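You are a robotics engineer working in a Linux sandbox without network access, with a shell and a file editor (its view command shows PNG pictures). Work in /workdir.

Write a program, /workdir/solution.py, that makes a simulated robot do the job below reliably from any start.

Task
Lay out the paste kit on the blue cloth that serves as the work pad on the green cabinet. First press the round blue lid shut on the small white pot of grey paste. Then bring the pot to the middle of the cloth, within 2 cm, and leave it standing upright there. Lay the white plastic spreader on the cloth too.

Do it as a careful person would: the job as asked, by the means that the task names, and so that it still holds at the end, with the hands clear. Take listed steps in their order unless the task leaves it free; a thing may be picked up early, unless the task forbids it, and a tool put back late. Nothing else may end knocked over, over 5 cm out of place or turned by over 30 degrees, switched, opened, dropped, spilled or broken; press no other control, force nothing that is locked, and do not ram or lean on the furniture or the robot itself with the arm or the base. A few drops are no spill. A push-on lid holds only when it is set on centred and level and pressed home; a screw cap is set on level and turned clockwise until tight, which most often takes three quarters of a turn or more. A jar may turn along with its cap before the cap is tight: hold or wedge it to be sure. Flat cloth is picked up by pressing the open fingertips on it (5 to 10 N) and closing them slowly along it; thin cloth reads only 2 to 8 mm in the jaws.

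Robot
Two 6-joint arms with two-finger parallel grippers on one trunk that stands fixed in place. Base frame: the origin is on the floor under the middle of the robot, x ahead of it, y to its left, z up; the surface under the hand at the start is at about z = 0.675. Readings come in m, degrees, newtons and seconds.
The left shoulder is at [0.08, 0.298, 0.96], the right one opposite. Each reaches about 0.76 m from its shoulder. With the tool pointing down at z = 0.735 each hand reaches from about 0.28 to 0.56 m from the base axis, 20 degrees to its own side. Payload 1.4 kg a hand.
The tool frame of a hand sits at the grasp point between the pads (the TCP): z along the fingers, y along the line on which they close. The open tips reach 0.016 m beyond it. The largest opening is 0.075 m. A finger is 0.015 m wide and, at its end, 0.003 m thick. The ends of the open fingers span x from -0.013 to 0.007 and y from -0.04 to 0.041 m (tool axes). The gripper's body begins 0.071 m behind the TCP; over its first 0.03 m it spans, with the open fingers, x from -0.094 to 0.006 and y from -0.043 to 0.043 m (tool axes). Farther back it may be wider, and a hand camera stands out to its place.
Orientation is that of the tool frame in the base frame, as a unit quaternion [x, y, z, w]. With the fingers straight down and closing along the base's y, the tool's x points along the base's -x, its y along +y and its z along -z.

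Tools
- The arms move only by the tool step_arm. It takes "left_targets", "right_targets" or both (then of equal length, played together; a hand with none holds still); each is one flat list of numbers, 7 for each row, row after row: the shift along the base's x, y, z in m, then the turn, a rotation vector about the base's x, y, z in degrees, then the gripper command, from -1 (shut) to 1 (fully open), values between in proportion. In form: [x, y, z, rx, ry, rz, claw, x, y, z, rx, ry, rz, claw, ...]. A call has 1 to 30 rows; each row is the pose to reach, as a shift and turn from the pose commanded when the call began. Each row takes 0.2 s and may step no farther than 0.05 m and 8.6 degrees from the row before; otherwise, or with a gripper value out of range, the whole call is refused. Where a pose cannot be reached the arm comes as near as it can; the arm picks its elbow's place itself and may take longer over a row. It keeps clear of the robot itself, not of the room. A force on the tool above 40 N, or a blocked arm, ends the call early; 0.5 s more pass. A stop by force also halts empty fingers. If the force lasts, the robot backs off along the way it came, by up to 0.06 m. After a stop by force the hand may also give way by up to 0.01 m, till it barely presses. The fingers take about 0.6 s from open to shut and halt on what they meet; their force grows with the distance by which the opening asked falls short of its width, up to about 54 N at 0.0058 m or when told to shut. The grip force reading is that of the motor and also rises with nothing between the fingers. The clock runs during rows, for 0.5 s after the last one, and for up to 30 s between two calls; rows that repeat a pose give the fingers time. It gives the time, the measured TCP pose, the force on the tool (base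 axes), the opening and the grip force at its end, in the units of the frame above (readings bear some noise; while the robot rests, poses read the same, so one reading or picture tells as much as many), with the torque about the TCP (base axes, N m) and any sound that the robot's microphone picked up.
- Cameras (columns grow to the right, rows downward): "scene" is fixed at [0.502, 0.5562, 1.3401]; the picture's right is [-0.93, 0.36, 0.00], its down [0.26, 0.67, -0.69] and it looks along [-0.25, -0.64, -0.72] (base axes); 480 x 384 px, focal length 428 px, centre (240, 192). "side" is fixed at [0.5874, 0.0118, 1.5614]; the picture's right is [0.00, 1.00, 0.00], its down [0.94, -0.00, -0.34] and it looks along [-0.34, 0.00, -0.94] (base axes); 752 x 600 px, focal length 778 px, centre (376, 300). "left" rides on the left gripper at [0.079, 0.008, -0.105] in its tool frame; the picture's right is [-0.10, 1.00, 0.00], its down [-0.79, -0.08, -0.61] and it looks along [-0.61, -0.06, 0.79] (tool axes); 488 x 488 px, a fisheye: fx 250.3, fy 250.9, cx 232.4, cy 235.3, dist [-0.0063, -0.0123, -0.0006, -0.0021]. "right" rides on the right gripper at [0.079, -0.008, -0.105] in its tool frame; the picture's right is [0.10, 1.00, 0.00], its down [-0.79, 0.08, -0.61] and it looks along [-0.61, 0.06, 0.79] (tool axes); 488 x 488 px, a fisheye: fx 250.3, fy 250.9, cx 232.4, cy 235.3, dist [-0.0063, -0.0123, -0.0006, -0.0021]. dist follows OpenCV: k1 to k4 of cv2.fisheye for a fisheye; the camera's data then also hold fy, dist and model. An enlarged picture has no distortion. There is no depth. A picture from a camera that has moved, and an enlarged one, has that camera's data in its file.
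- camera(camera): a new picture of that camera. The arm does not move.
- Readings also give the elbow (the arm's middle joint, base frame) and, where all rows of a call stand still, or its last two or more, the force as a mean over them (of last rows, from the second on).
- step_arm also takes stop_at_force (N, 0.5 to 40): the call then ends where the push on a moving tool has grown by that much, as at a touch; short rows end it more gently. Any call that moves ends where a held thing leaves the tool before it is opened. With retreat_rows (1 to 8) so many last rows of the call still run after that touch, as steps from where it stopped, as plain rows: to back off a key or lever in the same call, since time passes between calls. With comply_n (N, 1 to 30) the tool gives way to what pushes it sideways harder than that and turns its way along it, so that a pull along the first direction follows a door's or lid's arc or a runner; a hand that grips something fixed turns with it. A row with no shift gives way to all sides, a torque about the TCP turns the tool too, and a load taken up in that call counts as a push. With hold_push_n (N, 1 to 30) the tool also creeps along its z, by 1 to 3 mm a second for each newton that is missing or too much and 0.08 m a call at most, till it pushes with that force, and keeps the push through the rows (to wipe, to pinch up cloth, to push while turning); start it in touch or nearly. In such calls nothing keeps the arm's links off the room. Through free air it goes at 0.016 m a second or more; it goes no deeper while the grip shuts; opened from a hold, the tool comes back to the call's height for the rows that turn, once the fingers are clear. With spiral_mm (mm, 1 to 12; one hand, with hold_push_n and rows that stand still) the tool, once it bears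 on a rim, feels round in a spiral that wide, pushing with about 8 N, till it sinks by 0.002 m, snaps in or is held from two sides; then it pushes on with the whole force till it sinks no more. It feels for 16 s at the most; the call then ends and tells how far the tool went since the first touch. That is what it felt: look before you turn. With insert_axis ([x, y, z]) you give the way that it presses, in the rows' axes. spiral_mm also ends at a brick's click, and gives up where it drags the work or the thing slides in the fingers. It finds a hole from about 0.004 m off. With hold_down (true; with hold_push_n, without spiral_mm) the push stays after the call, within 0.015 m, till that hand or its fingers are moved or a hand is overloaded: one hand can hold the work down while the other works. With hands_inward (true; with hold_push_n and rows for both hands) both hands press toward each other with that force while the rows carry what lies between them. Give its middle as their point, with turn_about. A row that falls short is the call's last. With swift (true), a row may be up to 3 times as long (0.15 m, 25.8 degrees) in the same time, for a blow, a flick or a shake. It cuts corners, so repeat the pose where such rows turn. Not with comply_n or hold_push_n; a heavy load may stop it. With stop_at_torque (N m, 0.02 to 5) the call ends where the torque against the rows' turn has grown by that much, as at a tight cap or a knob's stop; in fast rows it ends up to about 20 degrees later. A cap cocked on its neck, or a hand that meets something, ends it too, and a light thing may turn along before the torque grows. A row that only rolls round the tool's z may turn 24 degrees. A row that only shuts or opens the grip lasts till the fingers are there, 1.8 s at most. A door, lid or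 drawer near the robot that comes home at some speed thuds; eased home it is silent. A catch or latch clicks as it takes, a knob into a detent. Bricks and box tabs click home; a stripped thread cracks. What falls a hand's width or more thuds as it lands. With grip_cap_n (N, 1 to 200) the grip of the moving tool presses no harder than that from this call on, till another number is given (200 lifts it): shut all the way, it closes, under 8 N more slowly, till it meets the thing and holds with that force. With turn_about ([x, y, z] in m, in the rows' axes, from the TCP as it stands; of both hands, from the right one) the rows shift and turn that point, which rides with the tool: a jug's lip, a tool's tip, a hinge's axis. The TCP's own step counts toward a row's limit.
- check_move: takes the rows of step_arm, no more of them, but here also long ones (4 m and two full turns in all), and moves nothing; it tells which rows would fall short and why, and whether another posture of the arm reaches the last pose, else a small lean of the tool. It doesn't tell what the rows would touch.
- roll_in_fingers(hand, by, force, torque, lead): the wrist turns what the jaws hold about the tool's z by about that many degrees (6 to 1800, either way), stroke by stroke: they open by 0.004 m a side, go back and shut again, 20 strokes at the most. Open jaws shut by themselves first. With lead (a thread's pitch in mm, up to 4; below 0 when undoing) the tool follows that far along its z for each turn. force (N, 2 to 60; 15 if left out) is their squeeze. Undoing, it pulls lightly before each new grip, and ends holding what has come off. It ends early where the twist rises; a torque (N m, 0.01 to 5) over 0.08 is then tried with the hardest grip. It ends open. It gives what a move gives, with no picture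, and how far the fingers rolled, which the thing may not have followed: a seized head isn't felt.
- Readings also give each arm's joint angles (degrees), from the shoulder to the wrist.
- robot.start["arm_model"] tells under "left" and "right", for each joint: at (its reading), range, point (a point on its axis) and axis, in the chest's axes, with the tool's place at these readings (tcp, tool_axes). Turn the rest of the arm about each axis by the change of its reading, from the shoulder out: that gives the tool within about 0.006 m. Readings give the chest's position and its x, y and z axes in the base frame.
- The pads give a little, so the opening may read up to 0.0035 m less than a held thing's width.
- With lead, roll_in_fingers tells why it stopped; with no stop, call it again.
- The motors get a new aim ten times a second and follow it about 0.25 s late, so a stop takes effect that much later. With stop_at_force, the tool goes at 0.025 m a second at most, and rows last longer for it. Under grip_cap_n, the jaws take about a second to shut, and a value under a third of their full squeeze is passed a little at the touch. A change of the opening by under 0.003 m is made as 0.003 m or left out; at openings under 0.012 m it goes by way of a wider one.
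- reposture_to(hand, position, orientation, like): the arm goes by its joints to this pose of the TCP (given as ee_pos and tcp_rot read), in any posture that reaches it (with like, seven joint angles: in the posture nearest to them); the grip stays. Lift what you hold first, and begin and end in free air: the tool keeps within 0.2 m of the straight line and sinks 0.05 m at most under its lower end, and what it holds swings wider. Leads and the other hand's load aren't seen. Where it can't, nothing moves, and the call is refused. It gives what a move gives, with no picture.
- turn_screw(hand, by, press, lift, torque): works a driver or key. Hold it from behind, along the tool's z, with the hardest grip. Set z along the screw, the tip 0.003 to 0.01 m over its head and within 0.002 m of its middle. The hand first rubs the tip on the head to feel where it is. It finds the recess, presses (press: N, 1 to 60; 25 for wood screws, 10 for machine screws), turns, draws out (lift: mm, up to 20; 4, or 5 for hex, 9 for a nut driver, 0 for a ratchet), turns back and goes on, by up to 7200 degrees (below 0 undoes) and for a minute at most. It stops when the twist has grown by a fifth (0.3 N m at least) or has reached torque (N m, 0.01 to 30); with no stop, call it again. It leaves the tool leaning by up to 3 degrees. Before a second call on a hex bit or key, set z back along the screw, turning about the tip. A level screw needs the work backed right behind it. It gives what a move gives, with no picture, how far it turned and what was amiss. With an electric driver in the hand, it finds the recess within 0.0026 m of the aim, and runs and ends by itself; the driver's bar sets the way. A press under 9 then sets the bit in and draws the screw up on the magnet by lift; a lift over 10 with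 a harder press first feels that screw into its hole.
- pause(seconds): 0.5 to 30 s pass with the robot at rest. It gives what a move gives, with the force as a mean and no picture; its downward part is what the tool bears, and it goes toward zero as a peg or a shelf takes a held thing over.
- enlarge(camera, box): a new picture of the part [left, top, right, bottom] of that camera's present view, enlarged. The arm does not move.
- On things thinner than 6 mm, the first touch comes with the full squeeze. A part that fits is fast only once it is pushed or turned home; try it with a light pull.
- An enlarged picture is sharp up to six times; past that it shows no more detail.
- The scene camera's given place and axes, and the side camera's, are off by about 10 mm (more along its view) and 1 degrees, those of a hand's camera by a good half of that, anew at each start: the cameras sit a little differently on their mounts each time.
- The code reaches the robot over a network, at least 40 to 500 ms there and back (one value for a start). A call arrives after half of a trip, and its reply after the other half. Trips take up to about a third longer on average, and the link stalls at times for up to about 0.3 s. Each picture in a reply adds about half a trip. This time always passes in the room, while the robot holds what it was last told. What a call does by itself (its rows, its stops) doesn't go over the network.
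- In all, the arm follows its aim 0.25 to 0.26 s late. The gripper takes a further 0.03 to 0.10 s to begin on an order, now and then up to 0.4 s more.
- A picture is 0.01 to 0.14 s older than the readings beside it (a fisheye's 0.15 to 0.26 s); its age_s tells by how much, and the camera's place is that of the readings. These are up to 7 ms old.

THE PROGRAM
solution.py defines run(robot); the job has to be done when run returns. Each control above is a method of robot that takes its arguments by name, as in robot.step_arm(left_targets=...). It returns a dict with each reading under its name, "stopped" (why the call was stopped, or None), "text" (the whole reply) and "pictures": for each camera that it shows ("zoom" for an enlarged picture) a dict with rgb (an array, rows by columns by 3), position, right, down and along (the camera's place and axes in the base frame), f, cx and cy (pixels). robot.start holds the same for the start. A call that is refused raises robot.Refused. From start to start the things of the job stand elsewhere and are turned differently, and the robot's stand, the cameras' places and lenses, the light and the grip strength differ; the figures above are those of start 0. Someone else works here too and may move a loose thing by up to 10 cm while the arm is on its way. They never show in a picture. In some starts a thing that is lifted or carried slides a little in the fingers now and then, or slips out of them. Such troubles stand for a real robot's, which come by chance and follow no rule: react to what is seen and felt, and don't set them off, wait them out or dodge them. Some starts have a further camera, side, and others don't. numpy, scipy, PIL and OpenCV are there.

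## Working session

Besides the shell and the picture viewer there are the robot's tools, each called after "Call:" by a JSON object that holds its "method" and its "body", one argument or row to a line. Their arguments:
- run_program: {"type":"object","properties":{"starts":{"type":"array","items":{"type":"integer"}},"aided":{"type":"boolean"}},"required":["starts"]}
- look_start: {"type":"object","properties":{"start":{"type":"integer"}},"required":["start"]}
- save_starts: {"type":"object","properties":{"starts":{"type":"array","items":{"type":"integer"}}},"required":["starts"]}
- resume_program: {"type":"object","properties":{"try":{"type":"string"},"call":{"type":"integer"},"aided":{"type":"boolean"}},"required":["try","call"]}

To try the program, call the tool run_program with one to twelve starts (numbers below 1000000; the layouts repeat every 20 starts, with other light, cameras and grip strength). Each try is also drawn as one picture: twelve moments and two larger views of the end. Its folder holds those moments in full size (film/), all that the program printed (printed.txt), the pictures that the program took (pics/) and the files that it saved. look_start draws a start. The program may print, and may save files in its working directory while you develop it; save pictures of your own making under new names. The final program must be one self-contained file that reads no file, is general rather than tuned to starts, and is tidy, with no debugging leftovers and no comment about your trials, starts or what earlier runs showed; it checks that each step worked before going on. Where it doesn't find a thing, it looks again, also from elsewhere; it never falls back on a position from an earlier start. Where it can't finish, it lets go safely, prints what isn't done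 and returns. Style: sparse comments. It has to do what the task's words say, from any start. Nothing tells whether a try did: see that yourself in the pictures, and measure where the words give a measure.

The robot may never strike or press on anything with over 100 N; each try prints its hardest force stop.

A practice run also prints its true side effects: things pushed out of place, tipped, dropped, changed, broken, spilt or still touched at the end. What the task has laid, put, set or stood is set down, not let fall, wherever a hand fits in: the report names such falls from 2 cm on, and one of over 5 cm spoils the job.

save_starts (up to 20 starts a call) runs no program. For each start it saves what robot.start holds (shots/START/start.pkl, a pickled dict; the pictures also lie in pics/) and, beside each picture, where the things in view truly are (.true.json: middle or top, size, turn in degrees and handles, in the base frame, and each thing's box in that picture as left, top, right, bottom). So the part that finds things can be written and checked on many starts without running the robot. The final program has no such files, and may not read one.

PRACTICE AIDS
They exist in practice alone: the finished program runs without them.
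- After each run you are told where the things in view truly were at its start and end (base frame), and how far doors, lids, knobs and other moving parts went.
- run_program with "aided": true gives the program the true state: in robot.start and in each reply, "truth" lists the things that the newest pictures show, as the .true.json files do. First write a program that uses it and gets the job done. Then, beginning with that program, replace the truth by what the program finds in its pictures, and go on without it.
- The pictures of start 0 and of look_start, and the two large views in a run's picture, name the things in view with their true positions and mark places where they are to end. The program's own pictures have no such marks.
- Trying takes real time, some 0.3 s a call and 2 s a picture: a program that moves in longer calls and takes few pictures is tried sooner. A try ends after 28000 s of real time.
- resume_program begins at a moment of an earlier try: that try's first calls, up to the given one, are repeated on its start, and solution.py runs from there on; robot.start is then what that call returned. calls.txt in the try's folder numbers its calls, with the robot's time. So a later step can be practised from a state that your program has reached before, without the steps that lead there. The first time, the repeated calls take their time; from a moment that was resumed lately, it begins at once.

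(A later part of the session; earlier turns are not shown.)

Call:
{"method": "run_program", "body": {
  "starts": [812310,823431,834552,845673,856794,867815,878936,889057,890178,901299]
}}

```text
start 812310: the program ran to its end; ended at 175 s after 106 calls; force stops 0; side effects: none; picture: runs/031_start812310/film.png
truly, at the start (base frame, m): thermal paste pot middle [0.576, 0.174, 0.685], turned 85.0 degrees; microfibre cloth middle [0.501, -0.111, 0.678], its own corners [[0.336, 0.058, 0.678], [0.333, -0.265, 0.679], [0.656, -0.273, 0.678], [0.658, 0.05, 0.68]], 100% lying open; plastic paste spreader middle [0.378, 0.108, 0.678], turned -179.0 degrees; paste pot lid middle [0.49, 0.12, 0.68], turned -90.0 degrees; copper heat sink middle [0.685, 0.191, 0.68], turned -90.0 degrees; laptop processor middle [0.726, -0.142, 0.761], turned -90.0 degrees; top second small parts cabinet drawer middle [0.765, -0.142, 0.923], slid to 0.0 (shut 0.0, open 0.125); second second small parts cabinet drawer middle [0.765, -0.142, 0.85], slid to 0.0 (shut 0.0, open 0.125); top third small parts cabinet drawer middle [0.765, -0.239, 0.923], slid to 0.0 (shut 0.0, open 0.125); second third small parts cabinet drawer middle [0.765, -0.239, 0.85], slid to 0.0 (shut 0.0, open 0.125); top left small parts cabinet drawer middle [0.765, -0.045, 0.923], slid to 0.0 (shut 0.0, open 0.125); second left small parts cabinet drawer middle [0.765, -0.045, 0.85], slid to 0.0 (shut 0.0, open 0.125); third second small parts cabinet drawer middle [0.765, -0.142, 0.777], slid to 0.0 (shut 0.0, open 0.125); third third small parts cabinet drawer middle [0.765, -0.239, 0.777], slid to 0.0 (shut 0.0, open 0.125); third left small parts cabinet drawer middle [0.765,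 -0.045, 0.777], slid to 0.0 (shut 0.0, open 0.125); top right small parts cabinet drawer middle [0.765, -0.336, 0.923], slid to 0.0 (shut 0.0, open 0.125)
truly, at the end (base frame, m): thermal paste pot middle [0.503, -0.108, 0.69], turned 54.0 degrees; microfibre cloth middle [0.501, -0.111, 0.678], its own corners [[0.337, 0.059, 0.678], [0.333, -0.265, 0.679], [0.656, -0.273, 0.678], [0.656, 0.05, 0.68]], 100% lying open; plastic paste spreader middle [0.551, -0.024, 0.683], turned 145.0 degrees; paste pot lid middle [0.503, -0.108, 0.698], turned -112.0 degrees; top right small parts cabinet drawer middle [0.765, -0.336, 0.923], slid to 0.0 (shut 0.0, open 0.125); top third small parts cabinet drawer middle [0.765, -0.239, 0.923], slid to 0.0 (shut 0.0, open 0.125); second right small parts cabinet drawer middle [0.765, -0.336, 0.85], slid to 0.0 (shut 0.0, open 0.125)
truly, parts that move: top second small parts cabinet drawer slides from 0 (shut) to 125 (open) mm: 0 at the start, 0 to 0 on the way, 0 at the end; second second small parts cabinet drawer slides from 0 (shut) to 125 (open) mm: 0 at the start, 0 to 0 on the way, 0 at the end; top third small parts cabinet drawer slides from 0 (shut) to 125 (open) mm: 0 at the start, 0 to 0 on the way, 0 at the end; second third small parts cabinet drawer slides from 0 (shut) to 125 (open) mm: 0 at the start, 0 to 0 on the way, 0 at the end; top left small parts cabinet drawer slides from 0 (shut) to 125 (open) mm: 0 at the start, 0 to 0 on the way, 0 at the end; second left small parts cabinet drawer slides from 0 (shut) to 125 (open) mm: 0 at the start, 0 to 0 on the way, 0 at the end; third second small parts cabinet drawer slides from 0 (shut) to 125 (open) mm: 0 at the start, 0 to 0 on the way, 0 at the end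; third third small parts cabinet drawer slides from 0 (shut) to 125 (open) mm: 0 at the start, 0 to 0 on the way, 0 at the end
Done.

start 823431: the program ran to its end; ended at 114 s after 75 calls; force stops 0; side effects: none; picture: runs/031_start823431/film.png
truly, at the start (base frame, m): thermal paste pot middle [0.568, 0.16, 0.685], turned 49.0 degrees; microfibre cloth middle [0.501, -0.111, 0.678], its own corners [[0.336, 0.058, 0.678], [0.333, -0.265, 0.679], [0.656, -0.273, 0.678], [0.658, 0.05, 0.68]], 100% lying open; plastic paste spreader middle [0.395, 0.166, 0.678], turned -110.0 degrees; paste pot lid middle [0.49, 0.12, 0.68], turned -90.0 degrees; copper heat sink middle [0.685, 0.191, 0.68], turned -90.0 degrees
truly, at the end (base frame, m): thermal paste pot middle [0.508, -0.106, 0.69], turned 20.0 degrees; microfibre cloth middle [0.501, -0.111, 0.678], its own corners [[0.336, 0.058, 0.678], [0.333, -0.265, 0.679], [0.656, -0.273, 0.678], [0.658, 0.05, 0.68]], 100% lying open; plastic paste spreader middle [0.421, -0.117, 0.683], turned -51.0 degrees; paste pot lid middle [0.508, -0.106, 0.698], turned -110.0 degrees; top right small parts cabinet drawer middle [0.765, -0.336, 0.923], slid to 0.0 (shut 0.0, open 0.125); second right small parts cabinet drawer middle [0.765, -0.336, 0.85], slid to 0.0 (shut 0.0, open 0.125)
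truly, parts that move: top right small parts cabinet drawer slides from 0 (shut) to 125 (open) mm: 0 at the start, 0 to 0 on the way, 0 at the end; charge button slides from 0 (shut) to 2 (open) mm: -0 at the start, -0 to -0 on the way, -0 at the end; bottom left small parts cabinet drawer slides from 0 (shut) to 125 (open) mm: 0 at the start, 0 to 0 on the way, 0 at the end; third left small parts cabinet drawer slides from 0 (shut) to 125 (open) mm: 0 at the start, 0 to 0 on the way, 0 at the end; second left small parts cabinet drawer slides from 0 (shut) to 125 (open) mm: 0 at the start, 0 to 0 on the way, 0 at the end; top left small parts cabinet drawer slides from 0 (shut) to 125 (open) mm: 0 at the start, 0 to 0 on the way, 0 at the end; bottom second small parts cabinet drawer slides from 0 (shut) to 125 (open) mm: 0 at the start, 0 to 0 on the way, 0 at the end; third second small parts cabinet drawer slides from 0 (shut) to 125 (open) mm: 0 at the start, 0 to 0 on the way, 0 at the end
Done.

start 834552: the program ran to its end; ended at 142 s after 84 calls; force stops 0; side effects: none; picture: runs/031_start834552/film.png
truly, at the start (base frame, m): thermal paste pot middle [0.561, 0.148, 0.685], turned -15.0 degrees; microfibre cloth middle [0.501, -0.111, 0.678], its own corners [[0.336, 0.058, 0.678], [0.333, -0.265, 0.679], [0.656, -0.273, 0.678], [0.658, 0.05, 0.68]], 100% lying open; plastic paste spreader middle [0.397, 0.145, 0.678], turned 126.0 degrees; paste pot lid middle [0.49, 0.12, 0.68], turned -90.0 degrees; laptop processor middle [0.726, -0.142, 0.761], turned -90.0 degrees; wireless card middle [0.73, -0.045, 0.761], turned -90.0 degrees; top second small parts cabinet drawer middle [0.765, -0.142, 0.923], slid to 0.0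 (shut 0.0, open 0.125); second second small parts cabinet drawer middle [0.765, -0.142, 0.85], slid to 0.0 (shut 0.0, open 0.125); top third small parts cabinet drawer middle [0.765, -0.239, 0.923], slid to 0.0 (shut 0.0, open 0.125); second third small parts cabinet drawer middle [0.765, -0.239, 0.85], slid to 0.0 (shut 0.0, open 0.125); top left small parts cabinet drawer middle [0.765, -0.045, 0.923], slid to 0.0 (shut 0.0, open 0.125); second left small parts cabinet drawer middle [0.765, -0.045, 0.85], slid to 0.0 (shut 0.0, open 0.125); third second small parts cabinet drawer middle [0.765, -0.142, 0.777], slid to 0.0 (shut 0.0, open 0.125); copper heat sink middle [0.685, 0.191, 0.68], turned -90.0 degrees; third third small parts cabinet drawer middle [0.765, -0.239, 0.777], slid to 0.0 (shut 0.0, open 0.125); third left small parts cabinet drawer middle [0.765, -0.045, 0.777], slid to 0.0 (shut 0.0, open 0.125)
truly, at the end (base frame, m): thermal paste pot middle [0.504, -0.108, 0.69], turned -50.0 degrees; microfibre cloth middle [0.5, -0.111, 0.678], its own corners [[0.337, 0.059, 0.678], [0.333, -0.265, 0.679], [0.657, -0.273, 0.678], [0.657, 0.049, 0.68]], 100% lying open; plastic paste spreader middle [0.544, -0.039, 0.683], turned 142.0 degrees; paste pot lid middle [0.504, -0.108, 0.698], turned -109.0 degrees; top right small parts cabinet drawer middle [0.765, -0.336, 0.923], slid to 0.0 (shut 0.0, open 0.125)
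truly, parts that move: top second small parts cabinet drawer slides from 0 (shut) to 125 (open) mm: 0 at the start, 0 to 0 on the way, 0 at the end; second second small parts cabinet drawer slides from 0 (shut) to 125 (open) mm: 0 at the start, 0 to 0 on the way, 0 at the end; top third small parts cabinet drawer slides from 0 (shut) to 125 (open) mm: 0 at the start, 0 to 0 on the way, 0 at the end; second third small parts cabinet drawer slides from 0 (shut) to 125 (open) mm: 0 at the start, 0 to 0 on the way, 0 at the end; top left small parts cabinet drawer slides from 0 (shut) to 125 (open) mm: 0 at the start, 0 to 0 on the way, 0 at the end; second left small parts cabinet drawer slides from 0 (shut) to 125 (open) mm: 0 at the start, 0 to 0 on the way, 0 at the end; third second small parts cabinet drawer slides from 0 (shut) to 125 (open) mm: 0 at the start, 0 to 0 on the way, 0 at the end; third third small parts cabinet drawer slides from 0 (shut) to 125 (open) mm: 0 at the start, 0 to 0 on the way, 0 at the end
Done.

start 845673: the program ran to its end; ended at 164 s after 101 calls; force stops 0; side effects: none; picture: runs/031_start845673/film.png
truly, at the start (base frame, m): thermal paste pot middle [0.624, 0.207, 0.685], turned 126.0 degrees; microfibre cloth middle [0.551, -0.111, 0.678], its own corners [[0.386, 0.058, 0.678], [0.383, -0.265, 0.679], [0.706, -0.273, 0.678], [0.708, 0.05, 0.68]], 100% lying open; plastic paste spreader middle [0.469, 0.192, 0.678], turned -80.0 degrees; paste pot lid middle [0.54, 0.12, 0.68], turned -90.0 degrees
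truly, at the end (base frame, m): thermal paste pot middle [0.555, -0.11, 0.69], turned 96.0 degrees; microfibre cloth middle [0.551, -0.111, 0.678], its own corners [[0.387, 0.059, 0.678], [0.383, -0.265, 0.679], [0.706, -0.273, 0.678], [0.708, 0.05, 0.68]], 100% lying open; plastic paste spreader middle [0.528, -0.001, 0.683], turned -35.0 degrees; paste pot lid middle [0.555, -0.11, 0.698], turned -112.0 degrees
truly, parts that move: charge button slides from 0 (shut) to 2 (open) mm: -0 at the start, -0 to -0 on the way, -0 at the end; third left small parts cabinet drawer slides from 0 (shut) to 125 (open) mm: 0 at the start, 0 to 0 on the way, 0 at the end; bottom left small parts cabinet drawer slides from 0 (shut) to 125 (open) mm: 0 at the start, 0 to 0 on the way, 0 at the end; second left small parts cabinet drawer slides from 0 (shut) to 125 (open) mm: 0 at the start, 0 to 0 on the way, 0 at the end; top left small parts cabinet drawer slides from 0 (shut) to 125 (open) mm: 0 at the start, 0 to 0 on the way, 0 at the end; third second small parts cabinet drawer slides from 0 (shut) to 125 (open) mm: 0 at the start, 0 to 0 on the way, 0 at the end; bottom second small parts cabinet drawer slides from 0 (shut) to 125 (open) mm: 0 at the start, 0 to 0 on the way, 0 at the end; second second small parts cabinet drawer slides from 0 (shut) to 125 (open) mm: 0 at the start, 0 to 0 on the way, 0 at the end
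Done.

start 856794: the program ran to its end; ended at 151 s after 104 calls; force stops 0; side effects: none; picture: runs/031_start856794/film.png
truly, at the start (base frame, m): thermal paste pot middle [0.427, 0.219, 0.685], turned 34.0 degrees; microfibre cloth middle [0.451, -0.111, 0.678], its own corners [[0.286, 0.058, 0.678], [0.283, -0.265, 0.679], [0.606, -0.273, 0.678], [0.608, 0.05, 0.68]], 100% lying open; plastic paste spreader middle [0.307, 0.128, 0.678], turned -115.0 degrees; paste pot lid middle [0.44, 0.12, 0.68], turned -90.0 degrees; top second small parts cabinet drawer middle [0.715, -0.142, 0.923], slid to 0.0 (shut 0.0, open 0.125); laptop processor middle [0.676, -0.142, 0.761], turned -90.0 degrees; top left small parts cabinet drawer middle [0.715, -0.045, 0.923], slid to 0.0 (shut 0.0, open 0.125); wireless card middle [0.68, -0.045, 0.761], turned -90.0 degrees; copper heat sink middle [0.635, 0.191, 0.68], turned -90.0 degrees; second second small parts cabinet drawer middle [0.715, -0.142, 0.85], slid to 0.0 (shut 0.0, open 0.125); second left small parts cabinet drawer middle [0.715, -0.045, 0.85], slid to 0.0 (shut 0.0, open 0.125); top third small parts cabinet drawer middle [0.715, -0.239, 0.923], slid to 0.0 (shut 0.0, open 0.125); second third small parts cabinet drawer middle [0.715, -0.239, 0.85], slid to 0.0 (shut 0.0, open 0.125); third second small parts cabinet drawer middle [0.715, -0.142, 0.777], slid to 0.0 (shut 0.0, open 0.125); third left small parts cabinet drawer middle [0.715, -0.045, 0.777], slid to 0.0 (shut 0.0, open 0.125); laptop processor middle [0.716, -0.142, 0.761], turned -90.0 degrees
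truly, at the end (base frame, m): thermal paste pot middle [0.448, -0.111, 0.69], turned -1.0 degrees; microfibre cloth middle [0.451, -0.111, 0.678], its own corners [[0.286, 0.058, 0.678], [0.283, -0.265, 0.679], [0.606, -0.273, 0.678], [0.608, 0.05, 0.68]], 100% lying open; plastic paste spreader middle [0.478, -0.027, 0.683], turned -41.0 degrees; paste pot lid middle [0.448, -0.111, 0.698], turned -113.0 degrees; top right small parts cabinet drawer middle [0.715, -0.336, 0.923], slid to 0.0 (shut 0.0, open 0.125); second right small parts cabinet drawer middle [0.715, -0.336, 0.85], slid to 0.0 (shut 0.0, open 0.125); top third small parts cabinet drawer middle [0.715, -0.239, 0.923], slid to 0.0 (shut 0.0, open 0.125); second third small parts cabinet drawer middle [0.715, -0.239, 0.85], slid to 0.0 (shut 0.0, open 0.125); third right small parts cabinet drawer middle [0.715, -0.336, 0.777], slid to 0.0 (shut 0.0, open 0.125); copper heat sink middle [0.635, 0.191, 0.68], turned -90.0 degrees; third third small parts cabinet drawer middle [0.715, -0.239, 0.777], slid to 0.0 (shut 0.0, open 0.125); top second small parts cabinet drawer middle [0.715, -0.142, 0.923], slid to 0.0 (shut 0.0, open 0.125); second second small parts cabinet drawer middle [0.715, -0.142, 0.85], slid to 0.0 (shut 0.0, open 0.125)
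truly, parts that move: top second small parts cabinet drawer slides from 0 (shut) to 125 (open) mm: 0 at the start, 0 to 0 on the way, 0 at the end; top left small parts cabinet drawer slides from 0 (shut) to 125 (open) mm: 0 at the start, 0 to 0 on the way, 0 at the end; second second small parts cabinet drawer slides from 0 (shut) to 125 (open) mm: 0 at the start, 0 to 0 on the way, 0 at the end; second left small parts cabinet drawer slides from 0 (shut) to 125 (open) mm: 0 at the start, 0 to 0 on the way, 0 at the end; top third small parts cabinet drawer slides from 0 (shut) to 125 (open) mm: 0 at the start, 0 to 0 on the way, 0 at the end; second third small parts cabinet drawer slides from 0 (shut) to 125 (open) mm: 0 at the start, 0 to 0 on the way, 0 at the end; third second small parts cabinet drawer slides from 0 (shut) to 125 (open) mm: 0 at the start, 0 to 0 on the way, 0 at the end; third left small parts cabinet drawer slides from 0 (shut) to 125 (open) mm: 0 at the start, 0 to 0 on the way, 0 at the end
Done.

start 867815: the program ran to its end; ended at 103 s after 70 calls; force stops 0; side effects: none; picture: runs/031_start867815/film.png
truly, at the start (base frame, m): thermal paste pot middle [0.577, 0.233, 0.685], turned -3.0 degrees; microfibre cloth middle [0.501, -0.061, 0.678], its own corners [[0.336, 0.108, 0.678], [0.333, -0.215, 0.679], [0.656, -0.223, 0.678], [0.658, 0.1, 0.68]], 100% lying open; plastic paste spreader middle [0.386, 0.255, 0.678], turned -71.0 degrees; paste pot lid middle [0.49, 0.17, 0.68], turned -90.0 degrees; laptop processor middle [0.727, -0.091, 0.761], turned -90.0 degrees; wireless card middle [0.731, 0.006, 0.761], turned -90.0 degrees; top second small parts cabinet drawer middle [0.765, -0.091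, 0.923], slid to 0.0 (shut 0.0, open 0.125)
truly, at the end (base frame, m): thermal paste pot middle [0.505, -0.056, 0.69], turned -35.0 degrees; microfibre cloth middle [0.501, -0.061, 0.678], its own corners [[0.337, 0.109, 0.678], [0.333, -0.214, 0.679], [0.656, -0.223, 0.678], [0.658, 0.1, 0.68]], 100% lying open; plastic paste spreader middle [0.532, 0.022, 0.683], turned -36.0 degrees; paste pot lid middle [0.505, -0.056, 0.698], turned -112.0 degrees; top right small parts cabinet drawer middle [0.765, -0.285, 0.923], slid to 0.0 (shut 0.0, open 0.125); copper heat sink middle [0.685, 0.241, 0.68], turned -90.0 degrees
truly, parts that move: top second small parts cabinet drawer slides from 0 (shut) to 125 (open) mm: 0 at the start, 0 to 0 on the way, 0 at the end; top right small parts cabinet drawer slides from 0 (shut) to 125 (open) mm: 0 at the start, 0 to 0 on the way, 0 at the end; charge button slides from 0 (shut) to 2 (open) mm: -0 at the start, -0 to -0 on the way, -0 at the end; third left small parts cabinet drawer slides from 0 (shut) to 125 (open) mm: 0 at the start, 0 to 0 on the way, 0 at the end; bottom left small parts cabinet drawer slides from 0 (shut) to 125 (open) mm: 0 at the start, 0 to 0 on the way, 0 at the end; second left small parts cabinet drawer slides from 0 (shut) to 125 (open) mm: 0 at the start, 0 to 0 on the way, 0 at the end; bottom second small parts cabinet drawer slides from 0 (shut) to 125 (open) mm: 0 at the start, 0 to 0 on the way, 0 at the end; third second small parts cabinet drawer slides from 0 (shut) to 125 (open) mm: 0 at the start, 0 to 0 on the way, 0 at the end
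Done.

start 878936: the program ran to its end; ended at 114 s after 69 calls; force stops 0; side effects: none; picture: runs/031_start878936/film.png
truly, at the start (base frame, m): thermal paste pot middle [0.527, 0.214, 0.685], turned 45.0 degrees; microfibre cloth middle [0.451, -0.111, 0.678], its own corners [[0.286, 0.058, 0.678], [0.283, -0.265, 0.679], [0.606, -0.273, 0.678], [0.608, 0.05, 0.68]], 100% lying open; plastic paste spreader middle [0.395, 0.2, 0.678], turned 180.0 degrees; paste pot lid middle [0.44, 0.12, 0.68], turned -90.0 degrees; wireless card middle [0.681, -0.044, 0.761], turned -90.0 degrees; top left small parts cabinet drawer middle [0.715, -0.044, 0.923], slid to 0.0 (shut 0.0, open 0.125); laptop processor middle [0.677, -0.141, 0.761], turned -90.0 degrees; second left small parts cabinet drawer middle [0.715, -0.044, 0.85], slid to 0.0 (shut 0.0, open 0.125); top second small parts cabinet drawer middle [0.715, -0.141, 0.923], slid to 0.0 (shut 0.0, open 0.125); second second small parts cabinet drawer middle [0.715, -0.141, 0.85], slid to 0.0 (shut 0.0, open 0.125); third left small parts cabinet drawer middle [0.715, -0.044, 0.777], slid to 0.0 (shut 0.0, open 0.125); third second small parts cabinet drawer middle [0.715, -0.141, 0.777], slid to 0.0 (shut 0.0, open 0.125); wireless card middle [0.716, -0.044, 0.761], turned -90.0 degrees; top third small parts cabinet drawer middle [0.715, -0.238, 0.923], slid to 0.0 (shut 0.0, open 0.125); second third small parts cabinet drawer middle [0.715, -0.238, 0.85], slid to 0.0 (shut 0.0, open 0.125); bottom left small parts cabinet drawer middle [0.715, -0.044, 0.704], slid to 0.0 (shut 0.0, open 0.125)
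truly, at the end (base frame, m): thermal paste pot middle [0.45, -0.111, 0.69], turned 8.0 degrees; microfibre cloth middle [0.45, -0.111, 0.678], its own corners [[0.286, 0.059, 0.678], [0.283, -0.265, 0.679], [0.607, -0.273, 0.678], [0.606, 0.049, 0.68]], 100% lying open; plastic paste spreader middle [0.489, -0.04, 0.683], turned 144.0 degrees; paste pot lid middle [0.45, -0.111, 0.698], turned -112.0 degrees; top right small parts cabinet drawer middle [0.715, -0.335, 0.923], slid to 0.0 (shut 0.0, open 0.125); second right small parts cabinet drawer middle [0.715, -0.335, 0.85], slid to 0.0 (shut 0.0, open 0.125); top third small parts cabinet drawer middle [0.715, -0.238, 0.923], slid to 0.0 (shut 0.0, open 0.125); second third small parts cabinet drawer middle [0.715, -0.238, 0.85], slid to 0.0 (shut 0.0, open 0.125); third right small parts cabinet drawer middle [0.715, -0.335, 0.777], slid to 0.0 (shut 0.0, open 0.125); copper heat sink middle [0.635, 0.191, 0.68], turned -90.0 degrees; third third small parts cabinet drawer middle [0.715, -0.238, 0.777], slid to 0.0 (shut 0.0, open 0.125); top second small parts cabinet drawer middle [0.715, -0.141, 0.923], slid to 0.0 (shut 0.0, open 0.125); second second small parts cabinet drawer middle [0.715, -0.141, 0.85], slid to 0.0 (shut 0.0, open 0.125)
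truly, parts that move: top left small parts cabinet drawer slides from 0 (shut) to 125 (open) mm: 0 at the start, 0 to 0 on the way, 0 at the end; second left small parts cabinet drawer slides from 0 (shut) to 125 (open) mm: 0 at the start, 0 to 0 on the way, 0 at the end; top second small parts cabinet drawer slides from 0 (shut) to 125 (open) mm: 0 at the start, 0 to 0 on the way, 0 at the end; second second small parts cabinet drawer slides from 0 (shut) to 125 (open) mm: 0 at the start, 0 to 0 on the way, 0 at the end; third left small parts cabinet drawer slides from 0 (shut) to 125 (open) mm: 0 at the start, 0 to 0 on the way, 0 at the end; third second small parts cabinet drawer slides from 0 (shut) to 125 (open) mm: 0 at the start, 0 to 0 on the way, 0 at the end; top third small parts cabinet drawer slides from 0 (shut) to 125 (open) mm: 0 at the start, 0 to 0 on the way, 0 at the end; second third small parts cabinet drawer slides from 0 (shut) to 125 (open) mm: 0 at the start, 0 to 0 on the way, 0 at the end
Done.

start 889057: the program ran to its end; ended at 157 s after 105 calls; force stops 0; side effects: none; picture: runs/031_start889057/film.png
truly, at the start (base frame, m): thermal paste pot middle [0.535, 0.191, 0.685], turned 97.0 degrees; microfibre cloth middle [0.501, -0.111, 0.678], its own corners [[0.336, 0.058, 0.678], [0.333, -0.265, 0.679], [0.656, -0.273, 0.678], [0.658, 0.05, 0.68]], 100% lying open; plastic paste spreader middle [0.369, 0.153, 0.678], turned -75.0 degrees; paste pot lid middle [0.49, 0.12, 0.68], turned -90.0 degrees; copper heat sink middle [0.685, 0.191, 0.68], turned -90.0 degrees; top left small parts cabinet drawer middle [0.765, -0.045, 0.923], slid to 0.0 (shut 0.0, open 0.125); laptop processor middle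 [0.726, -0.142, 0.761], turned -90.0 degrees; wireless card middle [0.73, -0.045, 0.761], turned -90.0 degrees; top second small parts cabinet drawer middle [0.765, -0.142, 0.923], slid to 0.0 (shut 0.0, open 0.125)
truly, at the end (base frame, m): thermal paste pot middle [0.501, -0.113, 0.69], turned 66.0 degrees; microfibre cloth middle [0.501, -0.111, 0.678], its own corners [[0.336, 0.058, 0.678], [0.333, -0.265, 0.679], [0.656, -0.273, 0.678], [0.658, 0.05, 0.68]], 100% lying open; plastic paste spreader middle [0.419, -0.123, 0.683], turned -51.0 degrees; paste pot lid middle [0.501, -0.113, 0.698], turned -112.0 degrees; top right small parts cabinet drawer middle [0.765, -0.336, 0.923], slid to 0.0 (shut 0.0, open 0.125)
truly, parts that move: top left small parts cabinet drawer slides from 0 (shut) to 125 (open) mm: 0 at the start, 0 to 0 on the way, 0 at the end; top second small parts cabinet drawer slides from 0 (shut) to 125 (open) mm: 0 at the start, 0 to 0 on the way, 0 at the end; top right small parts cabinet drawer slides from 0 (shut) to 125 (open) mm: 0 at the start, 0 to 0 on the way, 0 at the end; second right small parts cabinet drawer slides from 0 (shut) to 125 (open) mm: 0 at the start, 0 to 0 on the way, 0 at the end; top third small parts cabinet drawer slides from 0 (shut) to 125 (open) mm: 0 at the start, 0 to 0 on the way, 0 at the end; charge button slides from 0 (shut) to 2 (open) mm: -0 at the start, -0 to -0 on the way, -0 at the end; bottom left small parts cabinet drawer slides from 0 (shut) to 125 (open) mm: 0 at the start, 0 to 0 on the way, 0 at the end; third left small parts cabinet drawer slides from 0 (shut) to 125 (open) mm: 0 at the start, 0 to 0 on the way, 0 at the end
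Done.

start 890178: the program ran to its end; ended at 114 s after 68 calls; force stops 0; side effects: none; picture: runs/031_start890178/film.png
truly, at the start (base frame, m): thermal paste pot middle [0.537, 0.257, 0.685], turned -157.0 degrees; microfibre cloth middle [0.501, -0.061, 0.678], its own corners [[0.336, 0.108, 0.678], [0.333, -0.215, 0.679], [0.656, -0.223, 0.678], [0.658, 0.1, 0.68]], 100% lying open; plastic paste spreader middle [0.385, 0.157, 0.678], turned 130.0 degrees; paste pot lid middle [0.49, 0.17, 0.68], turned -90.0 degrees; laptop processor middle [0.727, -0.091, 0.761], turned -90.0 degrees; top second small parts cabinet drawer middle [0.765, -0.091, 0.923], slid to 0.0 (shut 0.0, open 0.125)
truly, at the end (base frame, m): thermal paste pot middle [0.503, -0.062, 0.69], turned 167.0 degrees; microfibre cloth middle [0.501, -0.061, 0.678], its own corners [[0.336, 0.108, 0.678], [0.333, -0.215, 0.679], [0.656, -0.223, 0.678], [0.658, 0.1, 0.68]], 100% lying open; plastic paste spreader middle [0.544, 0.011, 0.683], turned 146.0 degrees; paste pot lid middle [0.503, -0.062, 0.698], turned -113.0 degrees; top right small parts cabinet drawer middle [0.765, -0.285, 0.923], slid to 0.0 (shut 0.0, open 0.125); copper heat sink middle [0.685, 0.241, 0.68], turned -90.0 degrees; second right small parts cabinet drawer middle [0.765, -0.285, 0.85], slid to 0.0 (shut 0.0, open 0.125)
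truly, parts that move: top second small parts cabinet drawer slides from 0 (shut) to 125 (open) mm: 0 at the start, 0 to 0 on the way, 0 at the end; top right small parts cabinet drawer slides from 0 (shut) to 125 (open) mm: 0 at the start, 0 to 0 on the way, 0 at the end; charge button slides from 0 (shut) to 2 (open) mm: -0 at the start, -0 to -0 on the way, -0 at the end; third left small parts cabinet drawer slides from 0 (shut) to 125 (open) mm: 0 at the start, 0 to 0 on the way, 0 at the end; bottom left small parts cabinet drawer slides from 0 (shut) to 125 (open) mm: 0 at the start, 0 to 0 on the way, 0 at the end; second left small parts cabinet drawer slides from 0 (shut) to 125 (open) mm: 0 at the start, 0 to 0 on the way, 0 at the end; top left small parts cabinet drawer slides from 0 (shut) to 125 (open) mm: 0 at the start, 0 to 0 on the way, 0 at the end; bottom second small parts cabinet drawer slides from 0 (shut) to 125 (open) mm: 0 at the start, 0 to 0 on the way, 0 at the end
Done.

start 901299: the program ran to its end; ended at 100 s after 71 calls; force stops 0; side effects: none; picture: runs/031_start901299/film.png
truly, at the start (base frame, m): thermal paste pot middle [0.367, 0.199, 0.685], turned 66.0 degrees; microfibre cloth middle [0.451, -0.111, 0.678], its own corners [[0.286, 0.058, 0.678], [0.283, -0.265, 0.679], [0.606, -0.273, 0.678], [0.608, 0.05, 0.68]], 100% lying open; plastic paste spreader middle [0.329, 0.141, 0.678], turned -173.0 degrees; paste pot lid middle [0.44, 0.12, 0.68], turned -90.0 degrees; copper heat sink middle [0.635, 0.191, 0.68], turned -90.0 degrees; top second small parts cabinet drawer middle [0.715, -0.142, 0.923], slid to 0.0 (shut 0.0, open 0.125); top left small parts cabinet drawer middle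 [0.715, -0.045, 0.923], slid to 0.0 (shut 0.0, open 0.125); laptop processor middle [0.676, -0.142, 0.761], turned -90.0 degrees; second second small parts cabinet drawer middle [0.715, -0.142, 0.85], slid to 0.0 (shut 0.0, open 0.125); second left small parts cabinet drawer middle [0.715, -0.045, 0.85], slid to 0.0 (shut 0.0, open 0.125); wireless card middle [0.68, -0.045, 0.761], turned -90.0 degrees; top third small parts cabinet drawer middle [0.715, -0.239, 0.923], slid to 0.0 (shut 0.0, open 0.125); second third small parts cabinet drawer middle [0.715, -0.239, 0.85], slid to 0.0 (shut 0.0, open 0.125); third second small parts cabinet drawer middle [0.715, -0.142, 0.777], slid to 0.0 (shut 0.0, open 0.125); third left small parts cabinet drawer middle [0.715, -0.045, 0.777], slid to 0.0 (shut 0.0, open 0.125); charge button middle [0.715, 0.145, 0.707], slid to -0.0 (shut 0.0, open 0.002)
truly, at the end (base frame, m): thermal paste pot middle [0.444, -0.116, 0.69], turned 37.0 degrees; microfibre cloth middle [0.451, -0.111, 0.678], its own corners [[0.288, 0.059, 0.678], [0.283, -0.265, 0.679], [0.606, -0.273, 0.678], [0.607, 0.05, 0.68]], 100% lying open; plastic paste spreader middle [0.483, -0.038, 0.683], turned 144.0 degrees; paste pot lid middle [0.444, -0.116, 0.698], turned -112.0 degrees; top right small parts cabinet drawer middle [0.715, -0.336, 0.923], slid to 0.0 (shut 0.0, open 0.125); second right small parts cabinet drawer middle [0.715, -0.336, 0.85], slid to 0.0 (shut 0.0, open 0.125); top third small parts cabinet drawer middle [0.715, -0.239, 0.923], slid to 0.0 (shut 0.0, open 0.125); second third small parts cabinet drawer middle [0.715, -0.239, 0.85], slid to 0.0 (shut 0.0, open 0.125); third right small parts cabinet drawer middle [0.715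, -0.336, 0.777], slid to 0.0 (shut 0.0, open 0.125); copper heat sink middle [0.635, 0.191, 0.68], turned -90.0 degrees; third third small parts cabinet drawer middle [0.715, -0.239, 0.777], slid to 0.0 (shut 0.0, open 0.125); laptop processor middle [0.676, -0.142, 0.761], turned -90.0 degrees; top second small parts cabinet drawer middle [0.715, -0.142, 0.923], slid to 0.0 (shut 0.0, open 0.125); second second small parts cabinet drawer middle [0.715, -0.142, 0.85], slid to 0.0 (shut 0.0, open 0.125)
truly, parts that move: top second small parts cabinet drawer slides from 0 (shut) to 125 (open) mm: 0 at the start, 0 to 0 on the way, 0 at the end; top left small parts cabinet drawer slides from 0 (shut) to 125 (open) mm: 0 at the start, 0 to 0 on the way, 0 at the end; second second small parts cabinet drawer slides from 0 (shut) to 125 (open) mm: 0 at the start, 0 to 0 on the way, 0 at the end; second left small parts cabinet drawer slides from 0 (shut) to 125 (open) mm: 0 at the start, 0 to 0 on the way, 0 at the end; top third small parts cabinet drawer slides from 0 (shut) to 125 (open) mm: 0 at the start, 0 to 0 on the way, 0 at the end; second third small parts cabinet drawer slides from 0 (shut) to 125 (open) mm: 0 at the start, 0 to 0 on the way, 0 at the end; third second small parts cabinet drawer slides from 0 (shut) to 125 (open) mm: 0 at the start, 0 to 0 on the way, 0 at the end; third left small parts cabinet drawer slides from 0 (shut) to 125 (open) mm: 0 at the start, 0 to 0 on the way, 0 at the end
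Done.
```

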